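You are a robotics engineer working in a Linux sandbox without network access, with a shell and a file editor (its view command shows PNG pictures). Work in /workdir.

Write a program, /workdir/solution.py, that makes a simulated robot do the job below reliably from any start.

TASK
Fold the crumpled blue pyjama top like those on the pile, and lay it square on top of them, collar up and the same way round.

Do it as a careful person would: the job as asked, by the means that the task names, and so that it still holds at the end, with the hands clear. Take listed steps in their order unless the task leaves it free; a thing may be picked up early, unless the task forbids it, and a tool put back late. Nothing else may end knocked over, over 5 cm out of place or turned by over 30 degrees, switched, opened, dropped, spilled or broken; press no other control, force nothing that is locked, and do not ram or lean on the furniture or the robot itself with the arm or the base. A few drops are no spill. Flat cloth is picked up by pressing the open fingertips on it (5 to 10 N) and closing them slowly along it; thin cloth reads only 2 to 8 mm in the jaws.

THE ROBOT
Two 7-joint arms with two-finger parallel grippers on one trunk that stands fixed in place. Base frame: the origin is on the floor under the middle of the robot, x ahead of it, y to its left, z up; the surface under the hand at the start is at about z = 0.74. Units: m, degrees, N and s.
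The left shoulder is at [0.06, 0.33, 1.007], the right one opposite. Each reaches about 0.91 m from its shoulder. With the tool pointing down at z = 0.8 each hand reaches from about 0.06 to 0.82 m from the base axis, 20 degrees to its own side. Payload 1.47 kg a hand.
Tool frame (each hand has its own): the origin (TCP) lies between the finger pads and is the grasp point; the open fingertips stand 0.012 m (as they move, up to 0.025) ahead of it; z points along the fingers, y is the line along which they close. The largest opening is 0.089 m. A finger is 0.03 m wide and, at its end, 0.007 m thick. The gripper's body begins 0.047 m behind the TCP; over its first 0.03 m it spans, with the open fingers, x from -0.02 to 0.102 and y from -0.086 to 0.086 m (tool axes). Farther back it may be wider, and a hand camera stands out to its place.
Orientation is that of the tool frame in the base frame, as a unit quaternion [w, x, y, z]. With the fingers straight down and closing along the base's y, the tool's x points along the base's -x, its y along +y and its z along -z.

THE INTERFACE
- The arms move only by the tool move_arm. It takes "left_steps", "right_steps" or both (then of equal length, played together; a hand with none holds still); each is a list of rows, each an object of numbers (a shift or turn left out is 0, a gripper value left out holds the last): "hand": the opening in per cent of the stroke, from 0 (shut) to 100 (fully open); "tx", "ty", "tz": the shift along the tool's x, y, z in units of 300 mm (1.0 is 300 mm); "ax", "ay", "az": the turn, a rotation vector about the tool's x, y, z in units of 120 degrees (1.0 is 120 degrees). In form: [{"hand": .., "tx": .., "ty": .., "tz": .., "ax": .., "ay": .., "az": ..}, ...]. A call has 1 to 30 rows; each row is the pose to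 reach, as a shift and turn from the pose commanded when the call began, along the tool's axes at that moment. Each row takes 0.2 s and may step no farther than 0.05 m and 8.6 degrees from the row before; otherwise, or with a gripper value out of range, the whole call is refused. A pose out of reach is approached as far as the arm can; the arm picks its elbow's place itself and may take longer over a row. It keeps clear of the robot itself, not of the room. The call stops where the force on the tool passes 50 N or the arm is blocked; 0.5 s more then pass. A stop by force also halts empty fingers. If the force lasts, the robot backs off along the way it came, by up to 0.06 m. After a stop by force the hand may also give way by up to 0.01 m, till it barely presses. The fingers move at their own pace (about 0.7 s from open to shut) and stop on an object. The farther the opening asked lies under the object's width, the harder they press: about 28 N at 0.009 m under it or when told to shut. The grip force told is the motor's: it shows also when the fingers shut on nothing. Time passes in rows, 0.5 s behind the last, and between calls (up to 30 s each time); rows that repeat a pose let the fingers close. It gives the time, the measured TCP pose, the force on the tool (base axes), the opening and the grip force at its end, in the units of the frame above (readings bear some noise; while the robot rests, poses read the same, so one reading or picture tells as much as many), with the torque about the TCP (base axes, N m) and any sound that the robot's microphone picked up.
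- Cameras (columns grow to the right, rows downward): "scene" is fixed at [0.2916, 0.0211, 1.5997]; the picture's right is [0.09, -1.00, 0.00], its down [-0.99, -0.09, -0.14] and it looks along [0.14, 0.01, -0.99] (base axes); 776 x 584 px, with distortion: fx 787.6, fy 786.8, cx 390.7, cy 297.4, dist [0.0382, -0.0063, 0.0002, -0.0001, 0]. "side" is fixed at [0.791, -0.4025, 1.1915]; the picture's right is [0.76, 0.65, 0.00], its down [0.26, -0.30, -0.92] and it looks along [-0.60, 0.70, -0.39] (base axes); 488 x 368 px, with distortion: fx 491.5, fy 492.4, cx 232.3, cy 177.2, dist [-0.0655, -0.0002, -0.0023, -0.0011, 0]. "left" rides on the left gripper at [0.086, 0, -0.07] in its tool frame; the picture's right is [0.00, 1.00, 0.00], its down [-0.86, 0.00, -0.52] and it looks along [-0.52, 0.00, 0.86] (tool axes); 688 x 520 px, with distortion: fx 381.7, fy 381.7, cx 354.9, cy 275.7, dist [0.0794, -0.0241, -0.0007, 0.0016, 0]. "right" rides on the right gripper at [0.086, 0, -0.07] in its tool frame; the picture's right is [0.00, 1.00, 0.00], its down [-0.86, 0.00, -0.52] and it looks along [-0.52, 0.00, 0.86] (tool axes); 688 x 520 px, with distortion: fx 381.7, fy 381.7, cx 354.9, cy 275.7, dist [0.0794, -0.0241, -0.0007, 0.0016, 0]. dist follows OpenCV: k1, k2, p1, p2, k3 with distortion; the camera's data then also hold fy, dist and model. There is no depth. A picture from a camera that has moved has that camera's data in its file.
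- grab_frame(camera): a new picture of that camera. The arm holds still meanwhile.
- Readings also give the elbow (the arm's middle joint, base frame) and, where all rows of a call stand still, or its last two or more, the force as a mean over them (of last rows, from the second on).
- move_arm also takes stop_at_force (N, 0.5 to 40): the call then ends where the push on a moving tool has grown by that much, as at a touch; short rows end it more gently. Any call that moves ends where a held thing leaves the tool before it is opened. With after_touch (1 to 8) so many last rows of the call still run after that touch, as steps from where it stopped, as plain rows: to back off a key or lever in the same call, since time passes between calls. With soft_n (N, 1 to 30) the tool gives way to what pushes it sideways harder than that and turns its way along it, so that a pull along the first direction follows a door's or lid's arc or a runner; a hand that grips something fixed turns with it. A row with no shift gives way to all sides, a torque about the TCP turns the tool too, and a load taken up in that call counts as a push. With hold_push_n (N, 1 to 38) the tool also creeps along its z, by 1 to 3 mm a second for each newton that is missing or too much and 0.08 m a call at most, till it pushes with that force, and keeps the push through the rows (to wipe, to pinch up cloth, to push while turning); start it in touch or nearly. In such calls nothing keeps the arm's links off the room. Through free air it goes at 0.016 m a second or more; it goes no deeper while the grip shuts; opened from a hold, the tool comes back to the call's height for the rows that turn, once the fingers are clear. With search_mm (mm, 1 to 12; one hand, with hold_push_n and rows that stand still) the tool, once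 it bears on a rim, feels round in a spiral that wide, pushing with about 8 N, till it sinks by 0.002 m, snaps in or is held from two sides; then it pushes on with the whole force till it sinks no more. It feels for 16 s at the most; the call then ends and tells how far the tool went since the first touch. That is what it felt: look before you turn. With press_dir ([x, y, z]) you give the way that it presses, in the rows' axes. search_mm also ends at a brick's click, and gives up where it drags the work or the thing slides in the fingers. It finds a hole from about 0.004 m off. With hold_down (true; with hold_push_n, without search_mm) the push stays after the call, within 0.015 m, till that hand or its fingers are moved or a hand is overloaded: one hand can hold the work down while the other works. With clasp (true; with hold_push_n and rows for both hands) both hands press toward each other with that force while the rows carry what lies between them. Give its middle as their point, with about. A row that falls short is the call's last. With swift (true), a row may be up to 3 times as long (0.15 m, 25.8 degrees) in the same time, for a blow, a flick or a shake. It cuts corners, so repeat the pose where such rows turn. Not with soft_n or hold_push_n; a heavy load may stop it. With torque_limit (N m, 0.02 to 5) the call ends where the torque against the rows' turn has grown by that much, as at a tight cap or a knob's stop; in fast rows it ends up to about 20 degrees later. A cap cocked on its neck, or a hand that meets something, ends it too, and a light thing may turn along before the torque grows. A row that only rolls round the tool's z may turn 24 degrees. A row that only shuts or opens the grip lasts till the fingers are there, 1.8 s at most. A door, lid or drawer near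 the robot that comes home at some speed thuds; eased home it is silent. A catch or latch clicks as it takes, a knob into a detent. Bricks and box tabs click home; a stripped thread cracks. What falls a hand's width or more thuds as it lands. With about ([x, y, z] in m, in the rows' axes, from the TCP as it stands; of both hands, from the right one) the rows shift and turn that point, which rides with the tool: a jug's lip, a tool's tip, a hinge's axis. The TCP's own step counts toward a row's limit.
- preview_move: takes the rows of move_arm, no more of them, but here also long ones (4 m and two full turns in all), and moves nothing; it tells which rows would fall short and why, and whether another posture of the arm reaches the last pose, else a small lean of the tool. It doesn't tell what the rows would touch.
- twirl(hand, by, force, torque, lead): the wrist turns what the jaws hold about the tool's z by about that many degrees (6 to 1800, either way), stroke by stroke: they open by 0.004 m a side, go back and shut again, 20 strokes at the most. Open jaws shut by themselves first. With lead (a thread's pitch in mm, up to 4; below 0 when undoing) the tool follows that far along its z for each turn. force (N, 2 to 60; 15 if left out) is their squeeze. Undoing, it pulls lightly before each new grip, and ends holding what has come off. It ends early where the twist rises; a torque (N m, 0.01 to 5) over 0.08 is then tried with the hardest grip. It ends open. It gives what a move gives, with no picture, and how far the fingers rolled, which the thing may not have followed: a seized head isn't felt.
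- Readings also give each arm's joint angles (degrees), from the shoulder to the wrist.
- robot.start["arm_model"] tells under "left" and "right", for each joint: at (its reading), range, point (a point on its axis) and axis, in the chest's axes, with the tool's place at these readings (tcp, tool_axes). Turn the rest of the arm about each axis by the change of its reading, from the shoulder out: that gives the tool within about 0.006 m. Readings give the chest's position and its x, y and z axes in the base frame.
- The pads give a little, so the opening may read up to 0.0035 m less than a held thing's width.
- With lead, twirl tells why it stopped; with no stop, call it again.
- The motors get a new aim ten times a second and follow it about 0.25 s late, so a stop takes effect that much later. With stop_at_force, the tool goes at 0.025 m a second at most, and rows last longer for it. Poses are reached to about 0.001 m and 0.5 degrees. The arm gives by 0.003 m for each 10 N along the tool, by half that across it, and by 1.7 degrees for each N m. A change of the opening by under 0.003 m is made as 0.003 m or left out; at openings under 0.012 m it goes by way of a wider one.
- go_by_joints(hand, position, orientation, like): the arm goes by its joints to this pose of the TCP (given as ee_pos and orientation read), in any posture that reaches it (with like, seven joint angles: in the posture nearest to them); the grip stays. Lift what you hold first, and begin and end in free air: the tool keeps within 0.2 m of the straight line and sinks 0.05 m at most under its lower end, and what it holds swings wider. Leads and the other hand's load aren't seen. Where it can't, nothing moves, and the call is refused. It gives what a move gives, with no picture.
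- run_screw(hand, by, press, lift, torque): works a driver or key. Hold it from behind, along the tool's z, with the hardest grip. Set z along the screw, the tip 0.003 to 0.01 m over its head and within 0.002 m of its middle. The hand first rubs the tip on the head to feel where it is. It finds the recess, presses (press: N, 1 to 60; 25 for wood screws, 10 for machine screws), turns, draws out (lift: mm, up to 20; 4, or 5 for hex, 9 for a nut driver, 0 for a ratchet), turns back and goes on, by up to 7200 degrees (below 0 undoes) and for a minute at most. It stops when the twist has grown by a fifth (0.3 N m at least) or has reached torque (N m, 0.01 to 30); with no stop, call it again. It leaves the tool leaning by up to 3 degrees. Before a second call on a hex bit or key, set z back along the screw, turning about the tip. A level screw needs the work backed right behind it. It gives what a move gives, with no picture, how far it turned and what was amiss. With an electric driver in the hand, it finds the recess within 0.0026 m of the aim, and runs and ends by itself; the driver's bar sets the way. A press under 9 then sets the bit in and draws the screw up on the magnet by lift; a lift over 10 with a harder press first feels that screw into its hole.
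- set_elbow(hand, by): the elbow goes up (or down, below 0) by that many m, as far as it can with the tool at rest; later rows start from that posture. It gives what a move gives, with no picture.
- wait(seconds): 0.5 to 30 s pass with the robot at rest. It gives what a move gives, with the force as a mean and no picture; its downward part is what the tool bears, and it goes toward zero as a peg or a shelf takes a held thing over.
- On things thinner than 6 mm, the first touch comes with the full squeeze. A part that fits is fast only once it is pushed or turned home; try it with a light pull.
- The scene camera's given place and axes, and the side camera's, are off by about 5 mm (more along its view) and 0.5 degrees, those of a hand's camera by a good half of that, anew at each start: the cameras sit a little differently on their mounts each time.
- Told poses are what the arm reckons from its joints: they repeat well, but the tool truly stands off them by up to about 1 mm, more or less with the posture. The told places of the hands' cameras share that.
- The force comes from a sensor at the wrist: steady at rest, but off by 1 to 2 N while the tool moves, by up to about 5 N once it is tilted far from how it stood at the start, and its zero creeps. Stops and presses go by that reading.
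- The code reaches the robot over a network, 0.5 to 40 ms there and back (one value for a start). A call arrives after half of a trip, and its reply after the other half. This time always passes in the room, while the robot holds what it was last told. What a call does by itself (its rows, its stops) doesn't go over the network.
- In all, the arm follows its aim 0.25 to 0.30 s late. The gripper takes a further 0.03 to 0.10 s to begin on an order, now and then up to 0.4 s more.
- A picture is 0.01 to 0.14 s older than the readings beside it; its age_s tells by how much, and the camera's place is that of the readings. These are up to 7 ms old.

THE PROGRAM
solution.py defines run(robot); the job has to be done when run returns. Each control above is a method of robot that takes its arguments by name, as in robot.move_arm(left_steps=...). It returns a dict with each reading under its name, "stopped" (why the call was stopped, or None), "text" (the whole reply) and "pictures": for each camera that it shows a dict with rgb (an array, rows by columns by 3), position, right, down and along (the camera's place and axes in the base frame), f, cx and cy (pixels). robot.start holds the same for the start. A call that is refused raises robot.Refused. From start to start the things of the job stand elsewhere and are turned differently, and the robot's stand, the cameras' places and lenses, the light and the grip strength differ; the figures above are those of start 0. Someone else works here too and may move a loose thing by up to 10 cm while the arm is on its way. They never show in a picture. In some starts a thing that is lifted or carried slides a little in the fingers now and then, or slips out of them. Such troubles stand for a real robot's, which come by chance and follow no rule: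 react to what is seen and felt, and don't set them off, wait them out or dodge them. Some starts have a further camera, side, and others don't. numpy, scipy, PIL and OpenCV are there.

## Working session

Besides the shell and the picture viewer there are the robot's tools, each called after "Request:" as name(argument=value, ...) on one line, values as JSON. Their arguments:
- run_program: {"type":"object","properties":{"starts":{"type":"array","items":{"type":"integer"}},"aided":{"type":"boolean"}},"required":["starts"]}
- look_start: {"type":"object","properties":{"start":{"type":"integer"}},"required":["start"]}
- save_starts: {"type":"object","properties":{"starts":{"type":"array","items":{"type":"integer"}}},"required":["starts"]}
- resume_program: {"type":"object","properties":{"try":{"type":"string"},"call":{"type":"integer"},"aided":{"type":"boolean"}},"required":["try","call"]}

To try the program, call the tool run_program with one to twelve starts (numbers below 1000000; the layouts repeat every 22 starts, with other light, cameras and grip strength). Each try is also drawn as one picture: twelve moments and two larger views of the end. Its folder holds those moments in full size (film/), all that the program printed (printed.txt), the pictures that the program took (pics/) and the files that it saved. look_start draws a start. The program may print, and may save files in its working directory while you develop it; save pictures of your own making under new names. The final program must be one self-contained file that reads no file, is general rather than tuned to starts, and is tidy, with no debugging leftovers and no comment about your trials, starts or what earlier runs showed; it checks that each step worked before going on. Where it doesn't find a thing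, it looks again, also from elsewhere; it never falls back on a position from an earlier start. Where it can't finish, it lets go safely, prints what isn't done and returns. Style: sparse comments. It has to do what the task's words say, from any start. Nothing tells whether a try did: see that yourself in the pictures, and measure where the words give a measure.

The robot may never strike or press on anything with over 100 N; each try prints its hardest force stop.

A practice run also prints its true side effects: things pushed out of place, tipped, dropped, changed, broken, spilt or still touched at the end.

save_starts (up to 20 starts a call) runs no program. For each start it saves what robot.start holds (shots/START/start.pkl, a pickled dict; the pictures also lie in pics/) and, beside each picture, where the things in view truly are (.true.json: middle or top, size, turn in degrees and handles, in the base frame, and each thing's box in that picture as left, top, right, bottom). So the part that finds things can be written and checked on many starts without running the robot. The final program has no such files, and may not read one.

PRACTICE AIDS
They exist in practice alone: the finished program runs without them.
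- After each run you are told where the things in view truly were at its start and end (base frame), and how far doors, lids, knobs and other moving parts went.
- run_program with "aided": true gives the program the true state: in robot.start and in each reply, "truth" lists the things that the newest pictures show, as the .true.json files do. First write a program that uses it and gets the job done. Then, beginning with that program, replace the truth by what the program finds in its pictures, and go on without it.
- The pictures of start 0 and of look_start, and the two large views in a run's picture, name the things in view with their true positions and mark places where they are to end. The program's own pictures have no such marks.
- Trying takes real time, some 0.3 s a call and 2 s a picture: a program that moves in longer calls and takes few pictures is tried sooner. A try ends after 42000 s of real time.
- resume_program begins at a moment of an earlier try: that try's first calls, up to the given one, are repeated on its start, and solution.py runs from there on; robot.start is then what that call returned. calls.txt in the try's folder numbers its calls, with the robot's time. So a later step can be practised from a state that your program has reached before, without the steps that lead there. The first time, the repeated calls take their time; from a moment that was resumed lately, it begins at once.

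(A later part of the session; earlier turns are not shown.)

View /workdir/view/a.png

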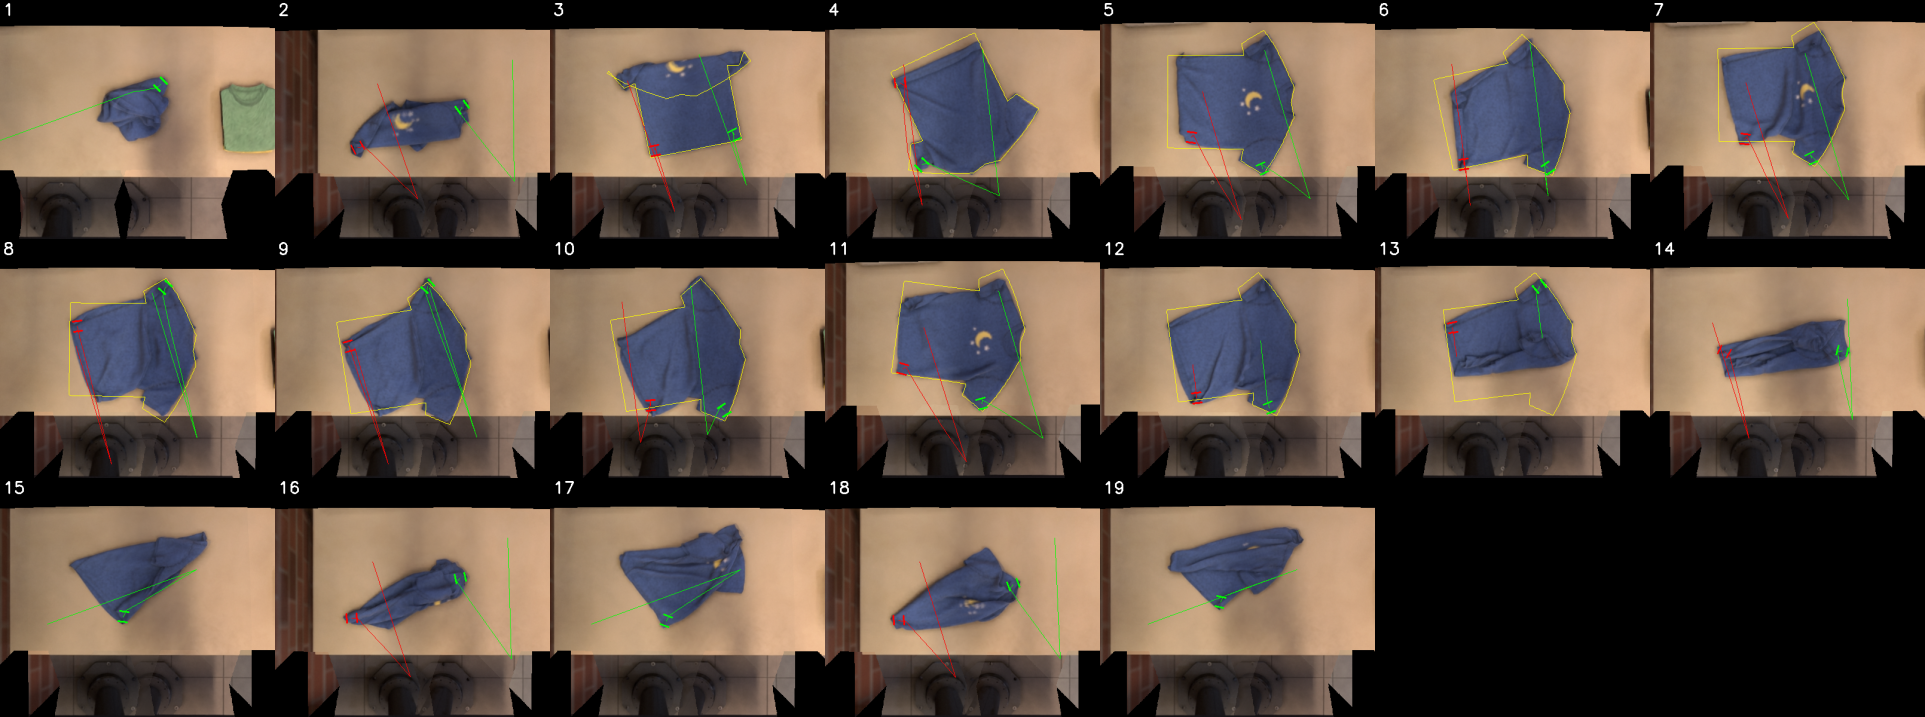

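View /workdir/view/b.png

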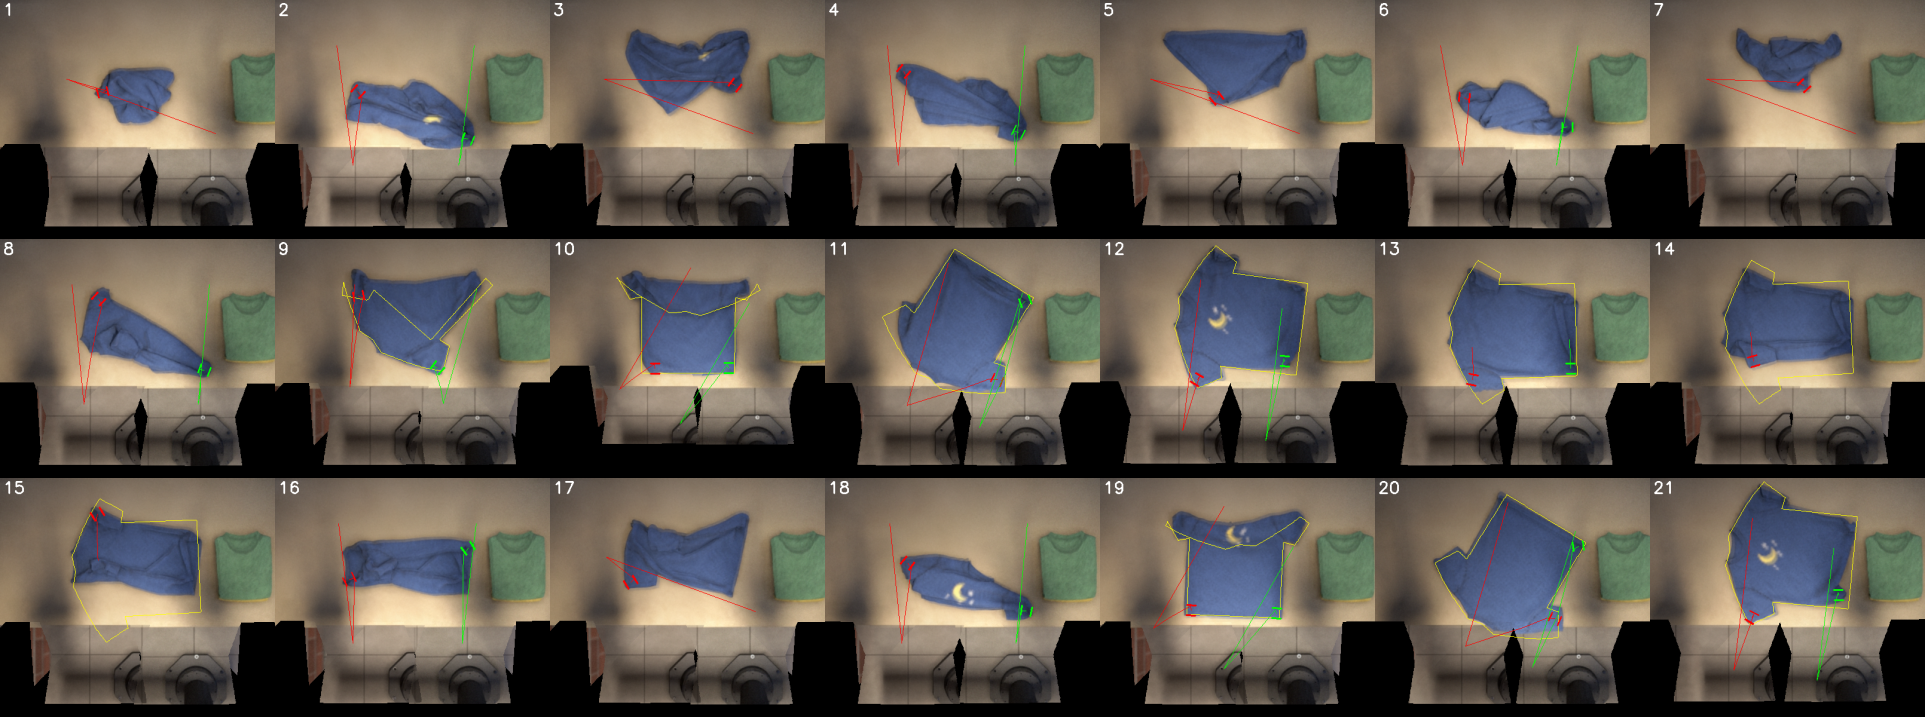

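```bash
cd /workdir; awk '/^ACT/{n++} n>=4 && n<=9' runs/020_start75/log.txt | grep "^ACT\|^   #.* move[0-9]* L.*g[0-9]\.[0-9] .* R .*g[0-9]\.[0-9]\|PICS" | sed 's/ q\[[^]]*\]//g; s/ r[0-9]* / /' | cut -c1-170 | grep -v "move5" | head -60; ls runs/020_start75/pics | grep -c side
```

```text
ACT cost 71.8 hem1+cuff1 L(0.722,0.107 3 0,0) R(0.448,0.034 47 0,0) -> L(0.784,0.094 89 14,-0) R(0.833,-0.169 133 19,4)  on 7 keys 4 r1630
   #91 160.1s move18 L [0.314, 0.033, 1.203] F[-0.4, 0.1, -0.8] g4.8 R [0.343, -0.225, 1.22] F[0.5, 0.2, 0.4] g3.2 
   #92 160.9s move1 L [0.313, 0.047, 1.202] F[-0.5, -0.7, 0.0] g4.8 R [0.344, -0.238, 1.221] F[0.2, 0.4, -0.5] g3.2 
PICS hang 94
   #95 164.8s move15 L [0.775, 0.103, 0.778] F[0.0, -0.6, 0.3] g4.8 R [0.829, -0.176, 0.784] F[-0.4, 0.2, 0.6] g3.2 
PICS before release 97
ACT cost 72.8 hem1+cuff1 L(0.540,0.075 -97 0,-0) R(0.436,-0.163 -67 0,0) -> L(0.693,0.037 -40 -4,-5) R(0.830,-0.171 -10 18,4)  on 17 keys 4 r1984
   #109 191.8s move16 L [0.267, -0.091, 1.176] F[0.9, -0.1, -0.4] g4.8 R [0.336, -0.322, 1.246] F[0.4, -0.6, -0.1] g2.1 
   #110 192.8s move1 L [0.263, -0.079, 1.172] F[0.6, -1.8, 0.1] g4.8 R [0.34, -0.335, 1.25] F[0.2, 1.1, 0.0] g2.1 
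PICS hang 112
   #113 196.6s move16 L [0.69, 0.047, 0.781] F[-0.3, -1.0, 1.4] g4.8 R [0.828, -0.178, 0.783] F[-0.3, -0.1, 1.4] g2.1 
PICS before release 115
ACT cost 68.5 hem1+cuff1 L(0.450,0.041 -85 0,0) R(0.437,-0.240 -54 0,0) -> L(0.785,0.080 -68 14,-0) R(0.853,-0.182 -37 23,4)  on 7 keys 4 r2327
   #126 220.6s move14 L [0.31, 0.019, 1.202] F[0.2, -0.5, -0.6] g4.0 R [0.343, -0.241, 1.239] F[0.2, -0.3, -0.5] g4.0 
   #127 221.4s move1 L [0.308, 0.032, 1.201] F[0.1, -0.5, -0.4] g4.0 R [0.345, -0.255, 1.242] F[0.3, 0.5, -0.1] g4.0 
   #128 222.9s move1 L [0.306, 0.047, 1.198] F[0.3, -1.6, -0.2] g4.0 R [0.346, -0.269, 1.243] F[0.0, 1.3, 0.0] g4.0 
PICS hang 130
   #131 227.5s move16 L [0.773, 0.103, 0.779] F[0.5, -1.0, -0.1] g4.0 R [0.848, -0.202, 0.782] F[-0.9, 0.4, 0.4] g4.0 
PICS before release 133
ACT cost 80.7 hem1+cuff1 L(0.535,0.038 -97 0,-0) R(0.470,-0.185 -66 0,0) -> L(0.723,0.034 -54 4,-2) R(0.821,-0.163 -23 16,5)  on 17 keys 4 r2713
   #144 253.6s move15 L [0.271, -0.108, 1.202] F[0.0, -0.2, -0.3] g4.0 R [0.332, -0.31, 1.239] F[-0.1, -0.5, 0.2] g4.8 
   #145 254.5s move1 L [0.268, -0.094, 1.2] F[-0.4, -0.1, -0.3] g4.0 R [0.336, -0.323, 1.242] F[-0.1, -0.1, 0.0] g4.8 
   #146 255.3s move1 L [0.264, -0.082, 1.197] F[0.3, -0.3, -0.2] g4.0 R [0.34, -0.336, 1.244] F[-0.1, -0.1, -0.1] g4.8 
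   #147 256.2s move1 L [0.26, -0.068, 1.195] F[0.1, -0.3, -0.3] g4.0 R [0.344, -0.349, 1.246] F[0.1, 0.4, -0.1] g4.8 
   #148 257.0s move1 L [0.256, -0.055, 1.192] F[0.6, -2.0, 0.0] g4.0 R [0.348, -0.362, 1.249] F[-0.3, 1.1, -0.6] g4.8 
PICS hang 150
   #151 261.6s move16 L [0.702, 0.076, 0.779] F[0.3, -0.6, 0.1] g3.6 R [0.834, -0.205, 0.78] F[-0.8, 0.2, 0.4] g4.8 
PICS before release 153
ACT cost 73.9 hem-1+cuff-1 L(0.707,0.079 -84 0,-0) R(0.838,-0.215 51 16,19) -> L(0.642,0.083 -73 -18,-6) R(0.819,-0.172 62 13,21)  on 17 keys 4 r3277
   #164 291.3s move19 L [0.247, -0.037, 1.138] F[0.1, -0.3, -0.2] g3.6 R [0.341, -0.325, 1.237] F[0.2, 0.0, 0.3] g5.7 
   #165 292.8s move1 L [0.243, -0.024, 1.134] F[0.3, -0.9, 0.1] g3.6 R [0.343, -0.338, 1.24] F[-0.1, 0.8, 0.1] g5.7 
PICS hang 167
   #168 296.8s move16 L [0.642, 0.098, 0.782] F[0.7, -1.2, 0.0] g3.6 R [0.821, -0.193, 0.778] F[-0.7, 0.3, 0.5] g5.7 
PICS before release 170
ACT cost 79.0 hem-1+cuff-1 L(0.641,0.099 -74 0,-0) R(0.842,-0.165 45 18,18) -> L(0.636,0.079 -73 -19,-6) R(0.836,-0.171 47 17,17)  on 17 keys 4 r3681
   #182 326.0s move20 L [0.248, -0.036, 1.133] F[0.1, -0.4, 0.0] g4.4 R [0.34, -0.33, 1.251] F[0.6, -0.4, 0.8] g4.4 
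   #183 327.0s move1 L [0.244, -0.023, 1.128] F[0.9, -2.6, 0.9] g4.4 R [0.344, -0.342, 1.256] F[-0.7, 2.3, -0.4] g4.4 
PICS hang 185
   #186 331.7s move16 L [0.639, 0.089, 0.782] F[0.3, -0.8, -0.2] g4.4 R [0.83, -0.184, 0.776] F[-1.3, 0.0, 0.5] g4.4 
PICS before release 188
68
```

```bash
cd /workdir; ls; ls runs | tail -20; wc -l src/*; cat build.sh
```

```text
__pycache__
build.sh
dev
mock
pics
runs
shots
solution.py
src
src_006
src_007
src_008
src_011
src_015
src_016
src_017
src_018
start0
view
015_start21
015_start4
016_start12
016_start16
016_start20
016_start21
016_start3
016_start4
017_start44
017_start45
017_start51
017_start53
017_start54
017_start55
020_start73
020_start75
020_start76
020_start77
020_start78
020_start82
   69 src/a_head.py
  315 src/b_arms.py
  241 src/c_sight.py
  135 src/d_shirt.py
  203 src/e_eyes.py
  378 src/f_hands.py
  244 src/g_spread.py
   96 src/h_fold.py
  175 src/i_stack.py
   37 src/j_job.py
 1893 total
#!/bin/bash
# build.sh OUT [extra dev files]
out=$1; shift
cat /workdir/src/[a-z]_*.py "$@" > $out
```

```bash
cd /workdir; cat src/a_head* src/j_job*
```

```text
"""Spread a crumpled top, fold it like those on the pile and lay it on them.

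A hand pose is [x, y, z, yaw, lean_x, lean_y]: the place of the shut fingertips,
the heading of the camera's side, and the way the fingers lean (degrees).
"""
import collections
import contextlib
import copy
import dataclasses
import itertools
import math

import cv2
import numpy as np
from scipy import ndimage, stats
from scipy.spatial.transform import Rotation

HANDS = ('left', 'right')
SIDE = {'left': 1, 'right': -1}
TIP = 0.025
STROKE = 0.089
TABLE_HEIGHT = 0.74


class Trouble(Exception):
    """A step failed; the job goes on from a new look."""


class GiveUp(Exception):
    """The job can't be finished."""


def unit(v):
    v = np.asarray(v, float)
    return v / np.maximum(np.linalg.norm(v, axis=-1, keepdims=True), 1e-9)


def length(v):
    return np.linalg.norm(v, axis=-1)


def across(v):
    return np.stack([-v[..., 1], v[..., 0]], -1)


def heading(v):
    return np.degrees(np.arctan2(v[..., 1], v[..., 0]))


def way(degrees):
    return np.stack([np.cos(np.radians(degrees)), np.sin(np.radians(degrees))], -1)


def dot(a, b):
    return (a * b).sum(-1)


def turned(points, degrees):
    u = way(degrees)
    return points[..., :1] * u + points[..., 1:] * across(u)


def excess(value, scale):
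    return (np.maximum(value, 0) / scale) ** 2


def wrap(degrees, period=360):
    return (degrees + period / 2) % period - period / 2


# ---------------------------------------------------------------- the job

class Job:
    def __init__(self, robot):
        self.arms = Arms(robot)
        self.bench = Bench(robot, self.arms)
        self.hands = Hands(self.arms, self.bench)
        self.spreader = Spreader(self.arms, self.bench, self.hands)
        self.folder = Folder(self.bench, self.hands)
        self.stacker = Stacker(self.arms, self.bench, self.hands)

    def fold_and_stack(self):
        for _ in range(8):
            try:
                if self.bench.pile_shift is None:
                    self.bench.survey()
                    self.bench.pile_shift = self.stacker.needed_shift()
                flat = self.spreader.spread(self.folder.foldable)
                return self.stacker.stack(self.folder.fold_in_half(self.folder.fold_sides(flat)))
            except Trouble as trouble:
                reason = trouble
                self.hands.set_down()
            if not self.hands.can_start_anew():
                break
        raise GiveUp(reason)


def run(robot):
    job = Job(robot)
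    for part, undone in ((job.fold_and_stack, 'The top is not folded and stacked:'),
                         (job.stacker.return_pile, 'The pile is not back in its place:')):
        try:
            part()
        except (GiveUp, Trouble, robot.Refused) as reason:
            job.hands.set_down()
            print(undone, reason)
```

```bash
cd /workdir; cat src/g_spread* src/h_fold*
```

```text
# ---------------------------------------------------------------- spreading

NEARLY_FLAT = 0.112
HEM, CUFFS = (('hem', 1), ('hem', -1)), (('cuff', 1), ('cuff', -1))
SIDES = {side: (('hem', side), ('cuff', side)) for side in (1, -1)}
# For each pair of corners that the top can hang from: the way up, the chance that it then comes to lie flat,
# and how far its corners are spoilt after that.
Hold = collections.namedtuple('Hold', 'upward flat spoils')
HOLDS = {SIDES[1]: Hold(way(-7), 0.85, dict.fromkeys(SIDES[1], 0.4)),
         SIDES[-1]: Hold(way(187), 0.85, dict.fromkeys(SIDES[-1], 0.4)),
         HEM: Hold(way(-90), 0.6, dict.fromkeys(HEM + CUFFS, 0.4)),
         CUFFS: Hold(way(90), 0.0, dict.fromkeys(CUFFS, 2.5))}
HELD_AT = {'hem': np.array([0.132, -0.184]), 'cuff': np.array([0.207, 0.108])}
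STEP_COST, TURNING_COST, FLAW_COST = 12, 5, {'hem': 14, 'cuff': 10}
STRIP = np.array([[0.23, 0], [0.03, 0.08], [-0.23, 0.05], [-0.23, -0.05], [0.03, -0.08]])
PULLS = (0.0, 0.06, 0.12, 0.18)
TIP_INSET, EDGE_INSET = 0.022, 0.013
NECK_RIM = FINE_RIM[(abs(FINE_RIM[:, 0]) < 0.1) & (FINE_RIM[:, 1] > 0)]
HEM_RIM = FINE_RIM[(abs(FINE_RIM[:, 0]) < 0.07) & (FINE_RIM[:, 1] < 0)]


def spot_inside(blob, tip, inward, closing=None, inset=TIP_INSET, **more):
    """A spot just inside a tip of the cloth, and on the table."""
    depths = np.arange(inset, 0.1, 0.003)
    points = tip + depths[:, None] * inward
    good = (points[:, 0] > blob.brink + 0.02) & (sample(blob.distance, points) < -0.008)
    return Spot(points[np.argmax(good)], inward, inward if closing is None else closing, **more)


def pulling(distance):
    return 15 * distance + (distance > 0)


def carrying(arms, bench, left, right):
    """A rough cost of taking the folded top at these points and turning it to the pile's way."""
    twist = wrap(heading(across(bench.pile.axis)) - heading(left - right))
    return arms.pair_strain(left, right) + arms.crowding(left, right) + twisting(twist) + excess(abs(twist) - 92, 6)


def opposite(names):
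    return tuple((kind, -side) for kind, side in names)


def turned_over(names):
    """The hold by which the same corners are known once the top lies on its other face."""
    return opposite(names) if opposite(names) in HOLDS else names


def held_points(names):
    return np.array([HELD_AT[kind] * [side, 1] for kind, side in names])


def hang_from(held, upward):
    return Hang(held, folded(PATTERN, upward, (held @ upward).max() + 0.04), upward)


class Outlook:
    """For each placement of the spread top: what the rest of the job is likely to cost."""

    def __init__(self, arms, bench, hands):
        self.arms, self.bench = arms, bench
        self.place = place = Placements(bench)
        self.folding = self.folding_strain(place)
        lays, picks, lines, holds = {}, {}, {}, {}
        for names, hold in HOLDS.items():
            costs = hands.lay_costs(hang_from(held_points(names), hold.upward), place)
            points, hanging = self.corner_picks(place, names)
            for order in (1, -1):
                pair = names[::order]
                holds[pair], lays[pair] = names, costs[HANDS[::order]]
                picks[pair] = arms.pair_strain(*points[::order]) + hanging
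                lines[pair] = TURNS + heading(np.subtract(*held_points(pair)))
        self.onward = {state: np.full(len(place.turn), 80.0) for state in itertools.product(HOLDS, (0, 1))}
        for _ in range(4):
            best = {(pair, down): (lays[pair] + self.rest(names, down, HOLDS[names].flat)).reshape(-1, len(TURNS)).min(0)
                    for pair, names in holds.items() for down in (0, 1)}
            steps = {}
            for pair, down in best:
                cost = np.min([(best[laid, face] + twisting(lines[laid] - lines[pair][:, None])).min(1)
                               for laid, face in ((pair, down), (opposite(pair), 1 - down))], 0)
                steps[pair, down] = STEP_COST + picks[pair] + np.resize(cost, len(place.turn))
            self.onward = {(names, down): np.min(
                [steps[pair, down] + sum(FLAW_COST[n[0]] * HOLDS[names].spoils.get(n, 0) for n in pair) for pair in holds], 0)
                for names, down in self.onward}

    def rest(self, names, down, flat):
        """The cost after a hold, given the chances that the top then lies face down and flat."""
        face_up, face_down = self.onward[names, 0], self.onward[names, 1]
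        return (1 - down) * face_up + down * (flat * np.minimum(self.folding, face_down) + (1 - flat) * face_down)

    def two_hands(self, picks, goals=None):
        """The strain of two hands pinching at a pair of points and going on to another, whichever hand takes which."""
        def strain(order):
            onward = 0 if goals is None else self.arms.pair_strain(*goals[::order], self.bench.height)
            return self.arms.pair_strain(*picks[::order]) + 0.5 * onward
        return np.minimum(strain(1), strain(-1))

    def one_hand(self, picks, goals):
        return np.minimum(*(self.arms.strain(h, picks) + 0.5 * self.arms.strain(h, goals, self.bench.height)
                            for h in HANDS))

    def nearness(self, shape):
        reach = np.minimum(*(self.arms.strain(h, self.place(shape)) for h in HANDS)).clip(0, 6).max(0)
        return reach + excess(length(self.place.centre - self.bench.workplace), 0.08)

    def corner_picks(self, place, names):
        """Where the corners of a flat top are pinched, and a cost if they hang over the brink or lie by the pile."""
        points = place(held_points(names) * 1.05)
        hanging = np.maximum(self.bench.edge + 0.025 - points[..., 0], 0)
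        points[..., 0] += hanging
        return points, self.bench.pile_strain(points) + sum(
            excess(part, 0.008 if kind == 'hem' else 0.025) for part, (kind, _) in zip(hanging, names))

    def folding_strain(self, place):
        def pair(half, along):
            return place([[half, along], [-half, along]])
        cost = np.min([self.two_hands(pair(0.064, -0.195), pair(0.064, 0.15 - pull)) + pulling(pull)
                       + self.bench.crease_strain(pair(0.09, -0.02 - pull))
                       + np.minimum(carrying(self.arms, self.bench, *pair(0.068, -pull))
                                    + self.bench.lane_strain(np.vstack([pair(0.09, -pull), pair(0.09, 0.21 - pull)])),
                                    STEP_COST + TURNING_COST + self.two_hands(pair(0.068, -pull)).clip(0, 20))
                       + 50 * (pair(0.064, -0.16 - pull)[..., 0].min(0) < 0.23) for pull in PULLS], 0)
        cost += self.bench.pile_strain(place([[0.07, -0.195], [0, -0.195], [-0.07, -0.195]]))
        cost += 0.25 * np.minimum(*(self.arms.crowding(*pair(half, -0.195)) for half in (0.064, -0.064)))
        for side, names in SIDES.items():
            (picks, hanging), goals = self.corner_picks(place, names), place([[side * 0.03, -0.19], [-side * 0.02, 0.11]])
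            cost += hanging + np.minimum(self.two_hands(picks, goals), 8 + self.one_hand(picks, goals).sum(0))
        collar_end = np.vstack([pair(0.16, 0.175), pair(0.05, COLLAR_LINE)])
        return cost + excess(self.bench.edge - 0.005 - collar_end[..., 0].min(0), 0.007)


def hem_doubled(fit):
    """Whether the whole hem is turned up; it opens only when it hangs free."""
    hem = np.array([[x, HEM_LINE] for x in (-0.13, 0, 0.13)])
    return fit.missing(hem).min() > 0.035 or all(fit.crease_distance(p) > 0.02 and fit.doubled(p) for p in hem)


def roughness(fit):
    """The cost of folding the top as it lies; tucked sleeves and a turned-up hem end inside the bundle."""
    hem, cuffs = (fit.missing([CORNERS[n][0] for n in names]) for names in (HEM, CUFFS))
    return (excess(hem - 0.02, 0.008).sum() + excess(cuffs - 0.025, 0.011).sum() + excess(fit.error - 0.6, 0.08)
            + excess(fit.missing(HEM_RIM).max() - 0.012, 0.007) + excess(fit.missing(NECK_RIM).max() - 0.008, 0.0015))


class Spreader:
    """Works on the top till it lies flat, face down and within reach."""

    def __init__(self, arms, bench, hands):
        self.arms, self.bench, self.hands = arms, bench, hands
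        self.moves, self.misses = [], 0
        self.chance = np.random.default_rng(0)

    def corner_spot(self, fit, name, upward):
        """The spot at a corner, the point of the pattern that is then held, and how far the corner is spoilt."""
        corner, inward = CORNERS[name]
        creased = abs(fit.crease_distance(corner)) < 0.04
        tucked = name[0] == 'cuff' and not creased and fit.missing(corner)[0] > 0.025
        if tucked:
            inward = np.array([-0.8 * name[1], -0.6])
        guess = fit.place(corner)
        way_in = unit(fit.place(corner + 0.03 * inward) - guess)
        tip = fit.blob.corner(guess, way_in, 0.08 if tucked else 0.045)
        if creased:
            spot = spot_inside(fit.blob, tip, fit.blob.inward(tip))
            return spot, corner + 0.04 * inward, 2
        if name[0] == 'hem':
            spot = spot_inside(fit.blob, tip, way_in, unit(guess - fit.place(corner - 0.02 * upward)), care=0.6)
        else:
            spot = spot_inside(fit.blob, tip, way_in)
        held = fit.own(spot.point + 0.012 * way_in)
        if fit.crease_distance(corner) > 0:
            held = mirrored(held, fit.normal, fit.offset)
        short = length(spot.point - guess) - TIP_INSET
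        return spot, held, np.clip((short - 0.012) / 0.03, 0.4 * self.hands.just_held(spot.point), 1)

    def plan_hold(self, outlook, fit, names):
        """Hang the top from two of its corners and lay it out."""
        inside = [CORNERS[n][0] + 0.02 * CORNERS[n][1] for n in names]
        if any(fit.doubled(p) and abs(fit.crease_distance(p)) > 0.04 for p in inside) or (names != CUFFS and hem_doubled(fit)):
            return None
        hold, front = HOLDS[names], fit.front_chance()
        spots, held, flaws = zip(*(self.corner_spot(fit, n, hold.upward) for n in names))
        hang, flat = hang_from(np.array(held), hold.upward), hold.flat * (1 - 0.45 * max(flaws))
        plan = self.hands.plan_lay(spots, outlook.place, [(hang, outlook.rest(names, 1 - front, flat)),
                                                          (hang.flipped(), outlook.rest(turned_over(names), front, flat))])
        spoilt = sum(FLAW_COST[kind] * flaw for (kind, _), flaw in zip(names, flaws))
        return plan and plan._replace(cost=STEP_COST + plan.cost + spoilt + 4 * self.moves[-4:].count(names))

    def plan_pair(self, outlook, blob, tips):
        """Hang the cloth from two tips of which nothing more is known."""
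        spots = [spot_inside(blob, tip, blob.inward(tip), thickness=0.007) for tip in tips]
        half, depth = (0.23, 0.33) if length(tips[0] - tips[1]) > 0.36 else (0.21, 0.43)
        shape = np.array([[half, 0], [0.15, -depth], [-0.15, -depth], [-half, 0]]) + [0, 0.11]
        later = outlook.nearness(shape) + 0.5 * outlook.rest(CUFFS, 0.5, 0)
        return self.hands.plan_lay(spots, outlook.place, [(Hang(shape[[0, 3]], shape, way(90)), later)])

    def plan_strip(self, outlook, blob, tip):
        """Hang the cloth from one tip and draw it out long."""
        later = outlook.two_hands(outlook.place([[0.23, 0], [-0.19, 0]])) + 0.5 * outlook.nearness(STRIP)
        spot = spot_inside(blob, tip, blob.inward(tip), thickness=0.007)
        return self.hands.plan_lay([spot], outlook.place, [(Hang(STRIP[:1], STRIP, way(0)), later)])

    def untangle(self, outlook, blob):
        """For a top whose lie isn't understood: draw it out from a fresh tip, then hang it from both ends."""
        ends, before = blob.ends(), self.moves[-1] if self.moves else None
        if length(ends[1] - ends[0]) > {'strip': 0.3, 'ends': np.inf, None: np.inf}.get(before, 0.4):
            plan = self.plan_pair(outlook, blob, ends)
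            if plan:
                return 'ends', plan
        tips = [tip for tip, _, _ in blob.tips()] + list(ends)
        doubt = min(0.02 * len(self.moves), 0.4)
        tips.sort(key=lambda tip: 0.1 * self.hands.just_held(tip)
                  - length(tip - blob.centre) * self.chance.uniform(1 - doubt, 1))
        for tip in tips + list(blob.outline[::20]):
            plan = self.plan_strip(outlook, blob, tip)
            if plan:
                return 'strip', plan
        raise GiveUp('no part of the top is within reach')

    def next_move(self, blob, foldable):
        """The kind of step that is due, with its plan or, for folding, the fit."""
        outlook, fit, folding = Outlook(self.arms, self.bench, self.hands), Fit.flat(blob), np.inf
        if blob.area < NEARLY_FLAT or fit.error > 1.4 or fit.worst > 0.09:
            fit = Fit.creased(blob)
            if fit.error > 0.7 or fit.worst > 0.06 or not fit.agrees():
                return self.untangle(outlook, blob)
        elif blob.motif is None and foldable(fit):
            folding = roughness(fit) + outlook.folding_strain(lambda points: fit.place(points)[:, None])[0] - 6 * self.misses
            self.misses += 1
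        plans = [(names, plan) for names in HOLDS if (plan := self.plan_hold(outlook, fit, names))]
        if folding < min([90] + [plan.cost for _, plan in plans]):
            return 'fold', fit
        return min(plans, key=lambda pair: pair[1].cost) if plans else self.untangle(outlook, blob)

    def spread(self, foldable):
        self.misses = 0
        while True:
            kind, plan = self.next_move(self.bench.look(), foldable)
            self.moves.append(kind)
            if kind == 'fold':
                return plan
            self.hands.attempt(self.hands.lay, plan)


# ---------------------------------------------------------------- folding

SIDE_BULGE, END_BULGE = 0.009, 0.007
TAPER = np.array([-0.029, -0.018])


class Folder:
    """Folds the flat top: both sides in, then the hem up."""

    def __init__(self, bench, hands):
        self.bench, self.hands = bench, hands

    def flap_spots(self, fit, origin, normal, least):
        """Spots at the cuff and the hem corner of a side, as far as they still lie beyond the crease."""
        blob, lengthwise = fit.blob, way(fit.turn + 90)
        beyond, along = (blob.outline - origin) @ normal, fit.own(blob.outline)[:, 1]
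        spots = []
        sleeve, hem = (beyond > least) & (along > 0), (beyond > least) & (along < -0.08)
        if sleeve.any():
            tip = blob.outline[sleeve][np.argmax((beyond + 0.15 * along)[sleeve])]
            spots.append(spot_inside(blob, tip, unit(-normal - 0.4 * lengthwise), normal, care=0.6))
        if hem.any():
            tip = blob.outline[hem][np.argmax((beyond - 0.7 * along)[hem])]
            spots.append(spot_inside(blob, tip + 0.018 * lengthwise, -normal, inset=EDGE_INSET, care=0.6))
        return spots

    def fold_side(self, fit, side, half_widths, height):
        """Fold one side over, with both hands or corner by corner; the half widths are those at hem and shoulder."""
        for tries in range(5):
            origin, upper = fit.place(np.c_[side * half_widths, [HEM_LINE, COLLAR_LINE]])
            normal = -side * across(unit(upper - origin))
            spots = self.flap_spots(fit, origin, normal, 0.035 if tries else 0.02)
            if not spots:
                return fit
            plans = (self.hands.plan_fold(some, origin + SIDE_BULGE * normal, normal, height)
                     for some in [spots] + [[spot] for spot in spots])
            plan = next((plan for plan in plans if plan and (plan.cost < 7 or len(plan.spots) == 1)), None)
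            if not plan:
                raise Trouble('a side is out of reach')
            self.hands.attempt(self.hands.fold, plan)
            fit = fit.followed(self.bench.look(0.008), origin, normal)
            if fit.error > 0.7:
                raise Trouble('the top has lost its shape')
        raise Trouble('a side does not stay folded')

    def fold_sides(self, fit):
        """Fold both sides in, a little farther at the hem so that the lower half will lie hidden."""
        half_widths = (self.bench.fold_size()[1] + TAPER) / 2
        side = 1 if way(fit.turn)[0] < 0 else -1
        fit = self.fold_side(fit, side, half_widths, 0.012)
        crease, _ = fit.blob.edge(fit.place([0, 0.09]), side * way(fit.turn), 0.16)
        short = np.clip(np.interp(0.09, [HEM_LINE, COLLAR_LINE], half_widths) - abs(fit.own(crease)[0]), -0.016, 0.016)
        fit = self.fold_side(fit, -side, half_widths + 0.5 * short, 0.017)
        return Box(fit.blob, way(fit.turn + 90))

    def plan_half(self, hem, axis, width, crease):
        """Both hands turn the hem up, after drawing the strip hemward if they couldn't reach the collar else."""
        spots = [Spot(hem + EDGE_INSET * axis + aside * across(axis), axis, axis, care=2.0, thickness=0.008)
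                 for aside in (width / 2 - 0.017, 0.017 - width / 2)]
        plans = []
        for pull in PULLS:
            corners = crease - pull * axis + np.outer([0.09, -0.09], across(axis))
            plan = self.hands.plan_fold(spots, crease, -axis, 0.024, pull)
            if plan and sample(self.bench.clear, corners).max() < 0 and corners[:, 0].min() > self.bench.edge + 0.02:
                in_lane = min(self.bench.lane_strain(np.vstack([corners, corners + 0.21 * axis])), TURNING_COST)
                plans.append(plan._replace(cost=plan.cost + pulling(pull) + self.bench.crease_strain(corners) + in_lane))
        return min(plans, key=lambda plan: plan.cost, default=None)

    def foldable(self, fit):
        return self.plan_half(fit.place([0, HEM_LINE]), way(fit.turn + 90), self.bench.fold_size()[1] + TAPER[0],
                              fit.place([0, COLLAR_LINE + END_BULGE - self.bench.fold_size()[0]])) is not None

    def check_strip(self, strip):
        sides = [strip.blob.edge(strip.place(0.1), s * across(strip.axis), 0.14)[0] for s in (1, -1)]
        misfit = max(abs(length(sides[0] - sides[1]) + 0.007 - self.bench.fold_size()[1]) / 0.02, strip.spill / 0.024,
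                     abs(strip.length - COLLAR_LINE + HEM_LINE) / 0.06, (1 - strip.fill) / 0.13)
        if misfit > self.hands.leeway() and self.hands.can_start_anew():
            raise Trouble('the sides are not folded to the width of the pile')

    def fold_in_half(self, strip):
        for _ in range(3):
            self.check_strip(strip)
            upper = max(self.bench.fold_size()[0], strip.length / 2 + 0.012) - END_BULGE
            (left, _), (right, _) = (strip.blob.edge(strip.place(0.04 - strip.length / 2), s * across(strip.axis), 0.05)
                                     for s in (1, -1))
            hem = strip.place(-strip.length / 2, strip.own((left + right) / 2)[1])
            plan = self.plan_half(hem, strip.axis, length(left - right), strip.place(strip.length / 2 - upper))
            if not plan:
                raise Trouble('the hem is out of reach')
            self.hands.attempt(self.hands.fold, plan)
            strip = Box(self.bench.look(0.014), strip.axis)
            if strip.length < 0.3:
                return strip
        raise Trouble('the hem does not stay folded')
```

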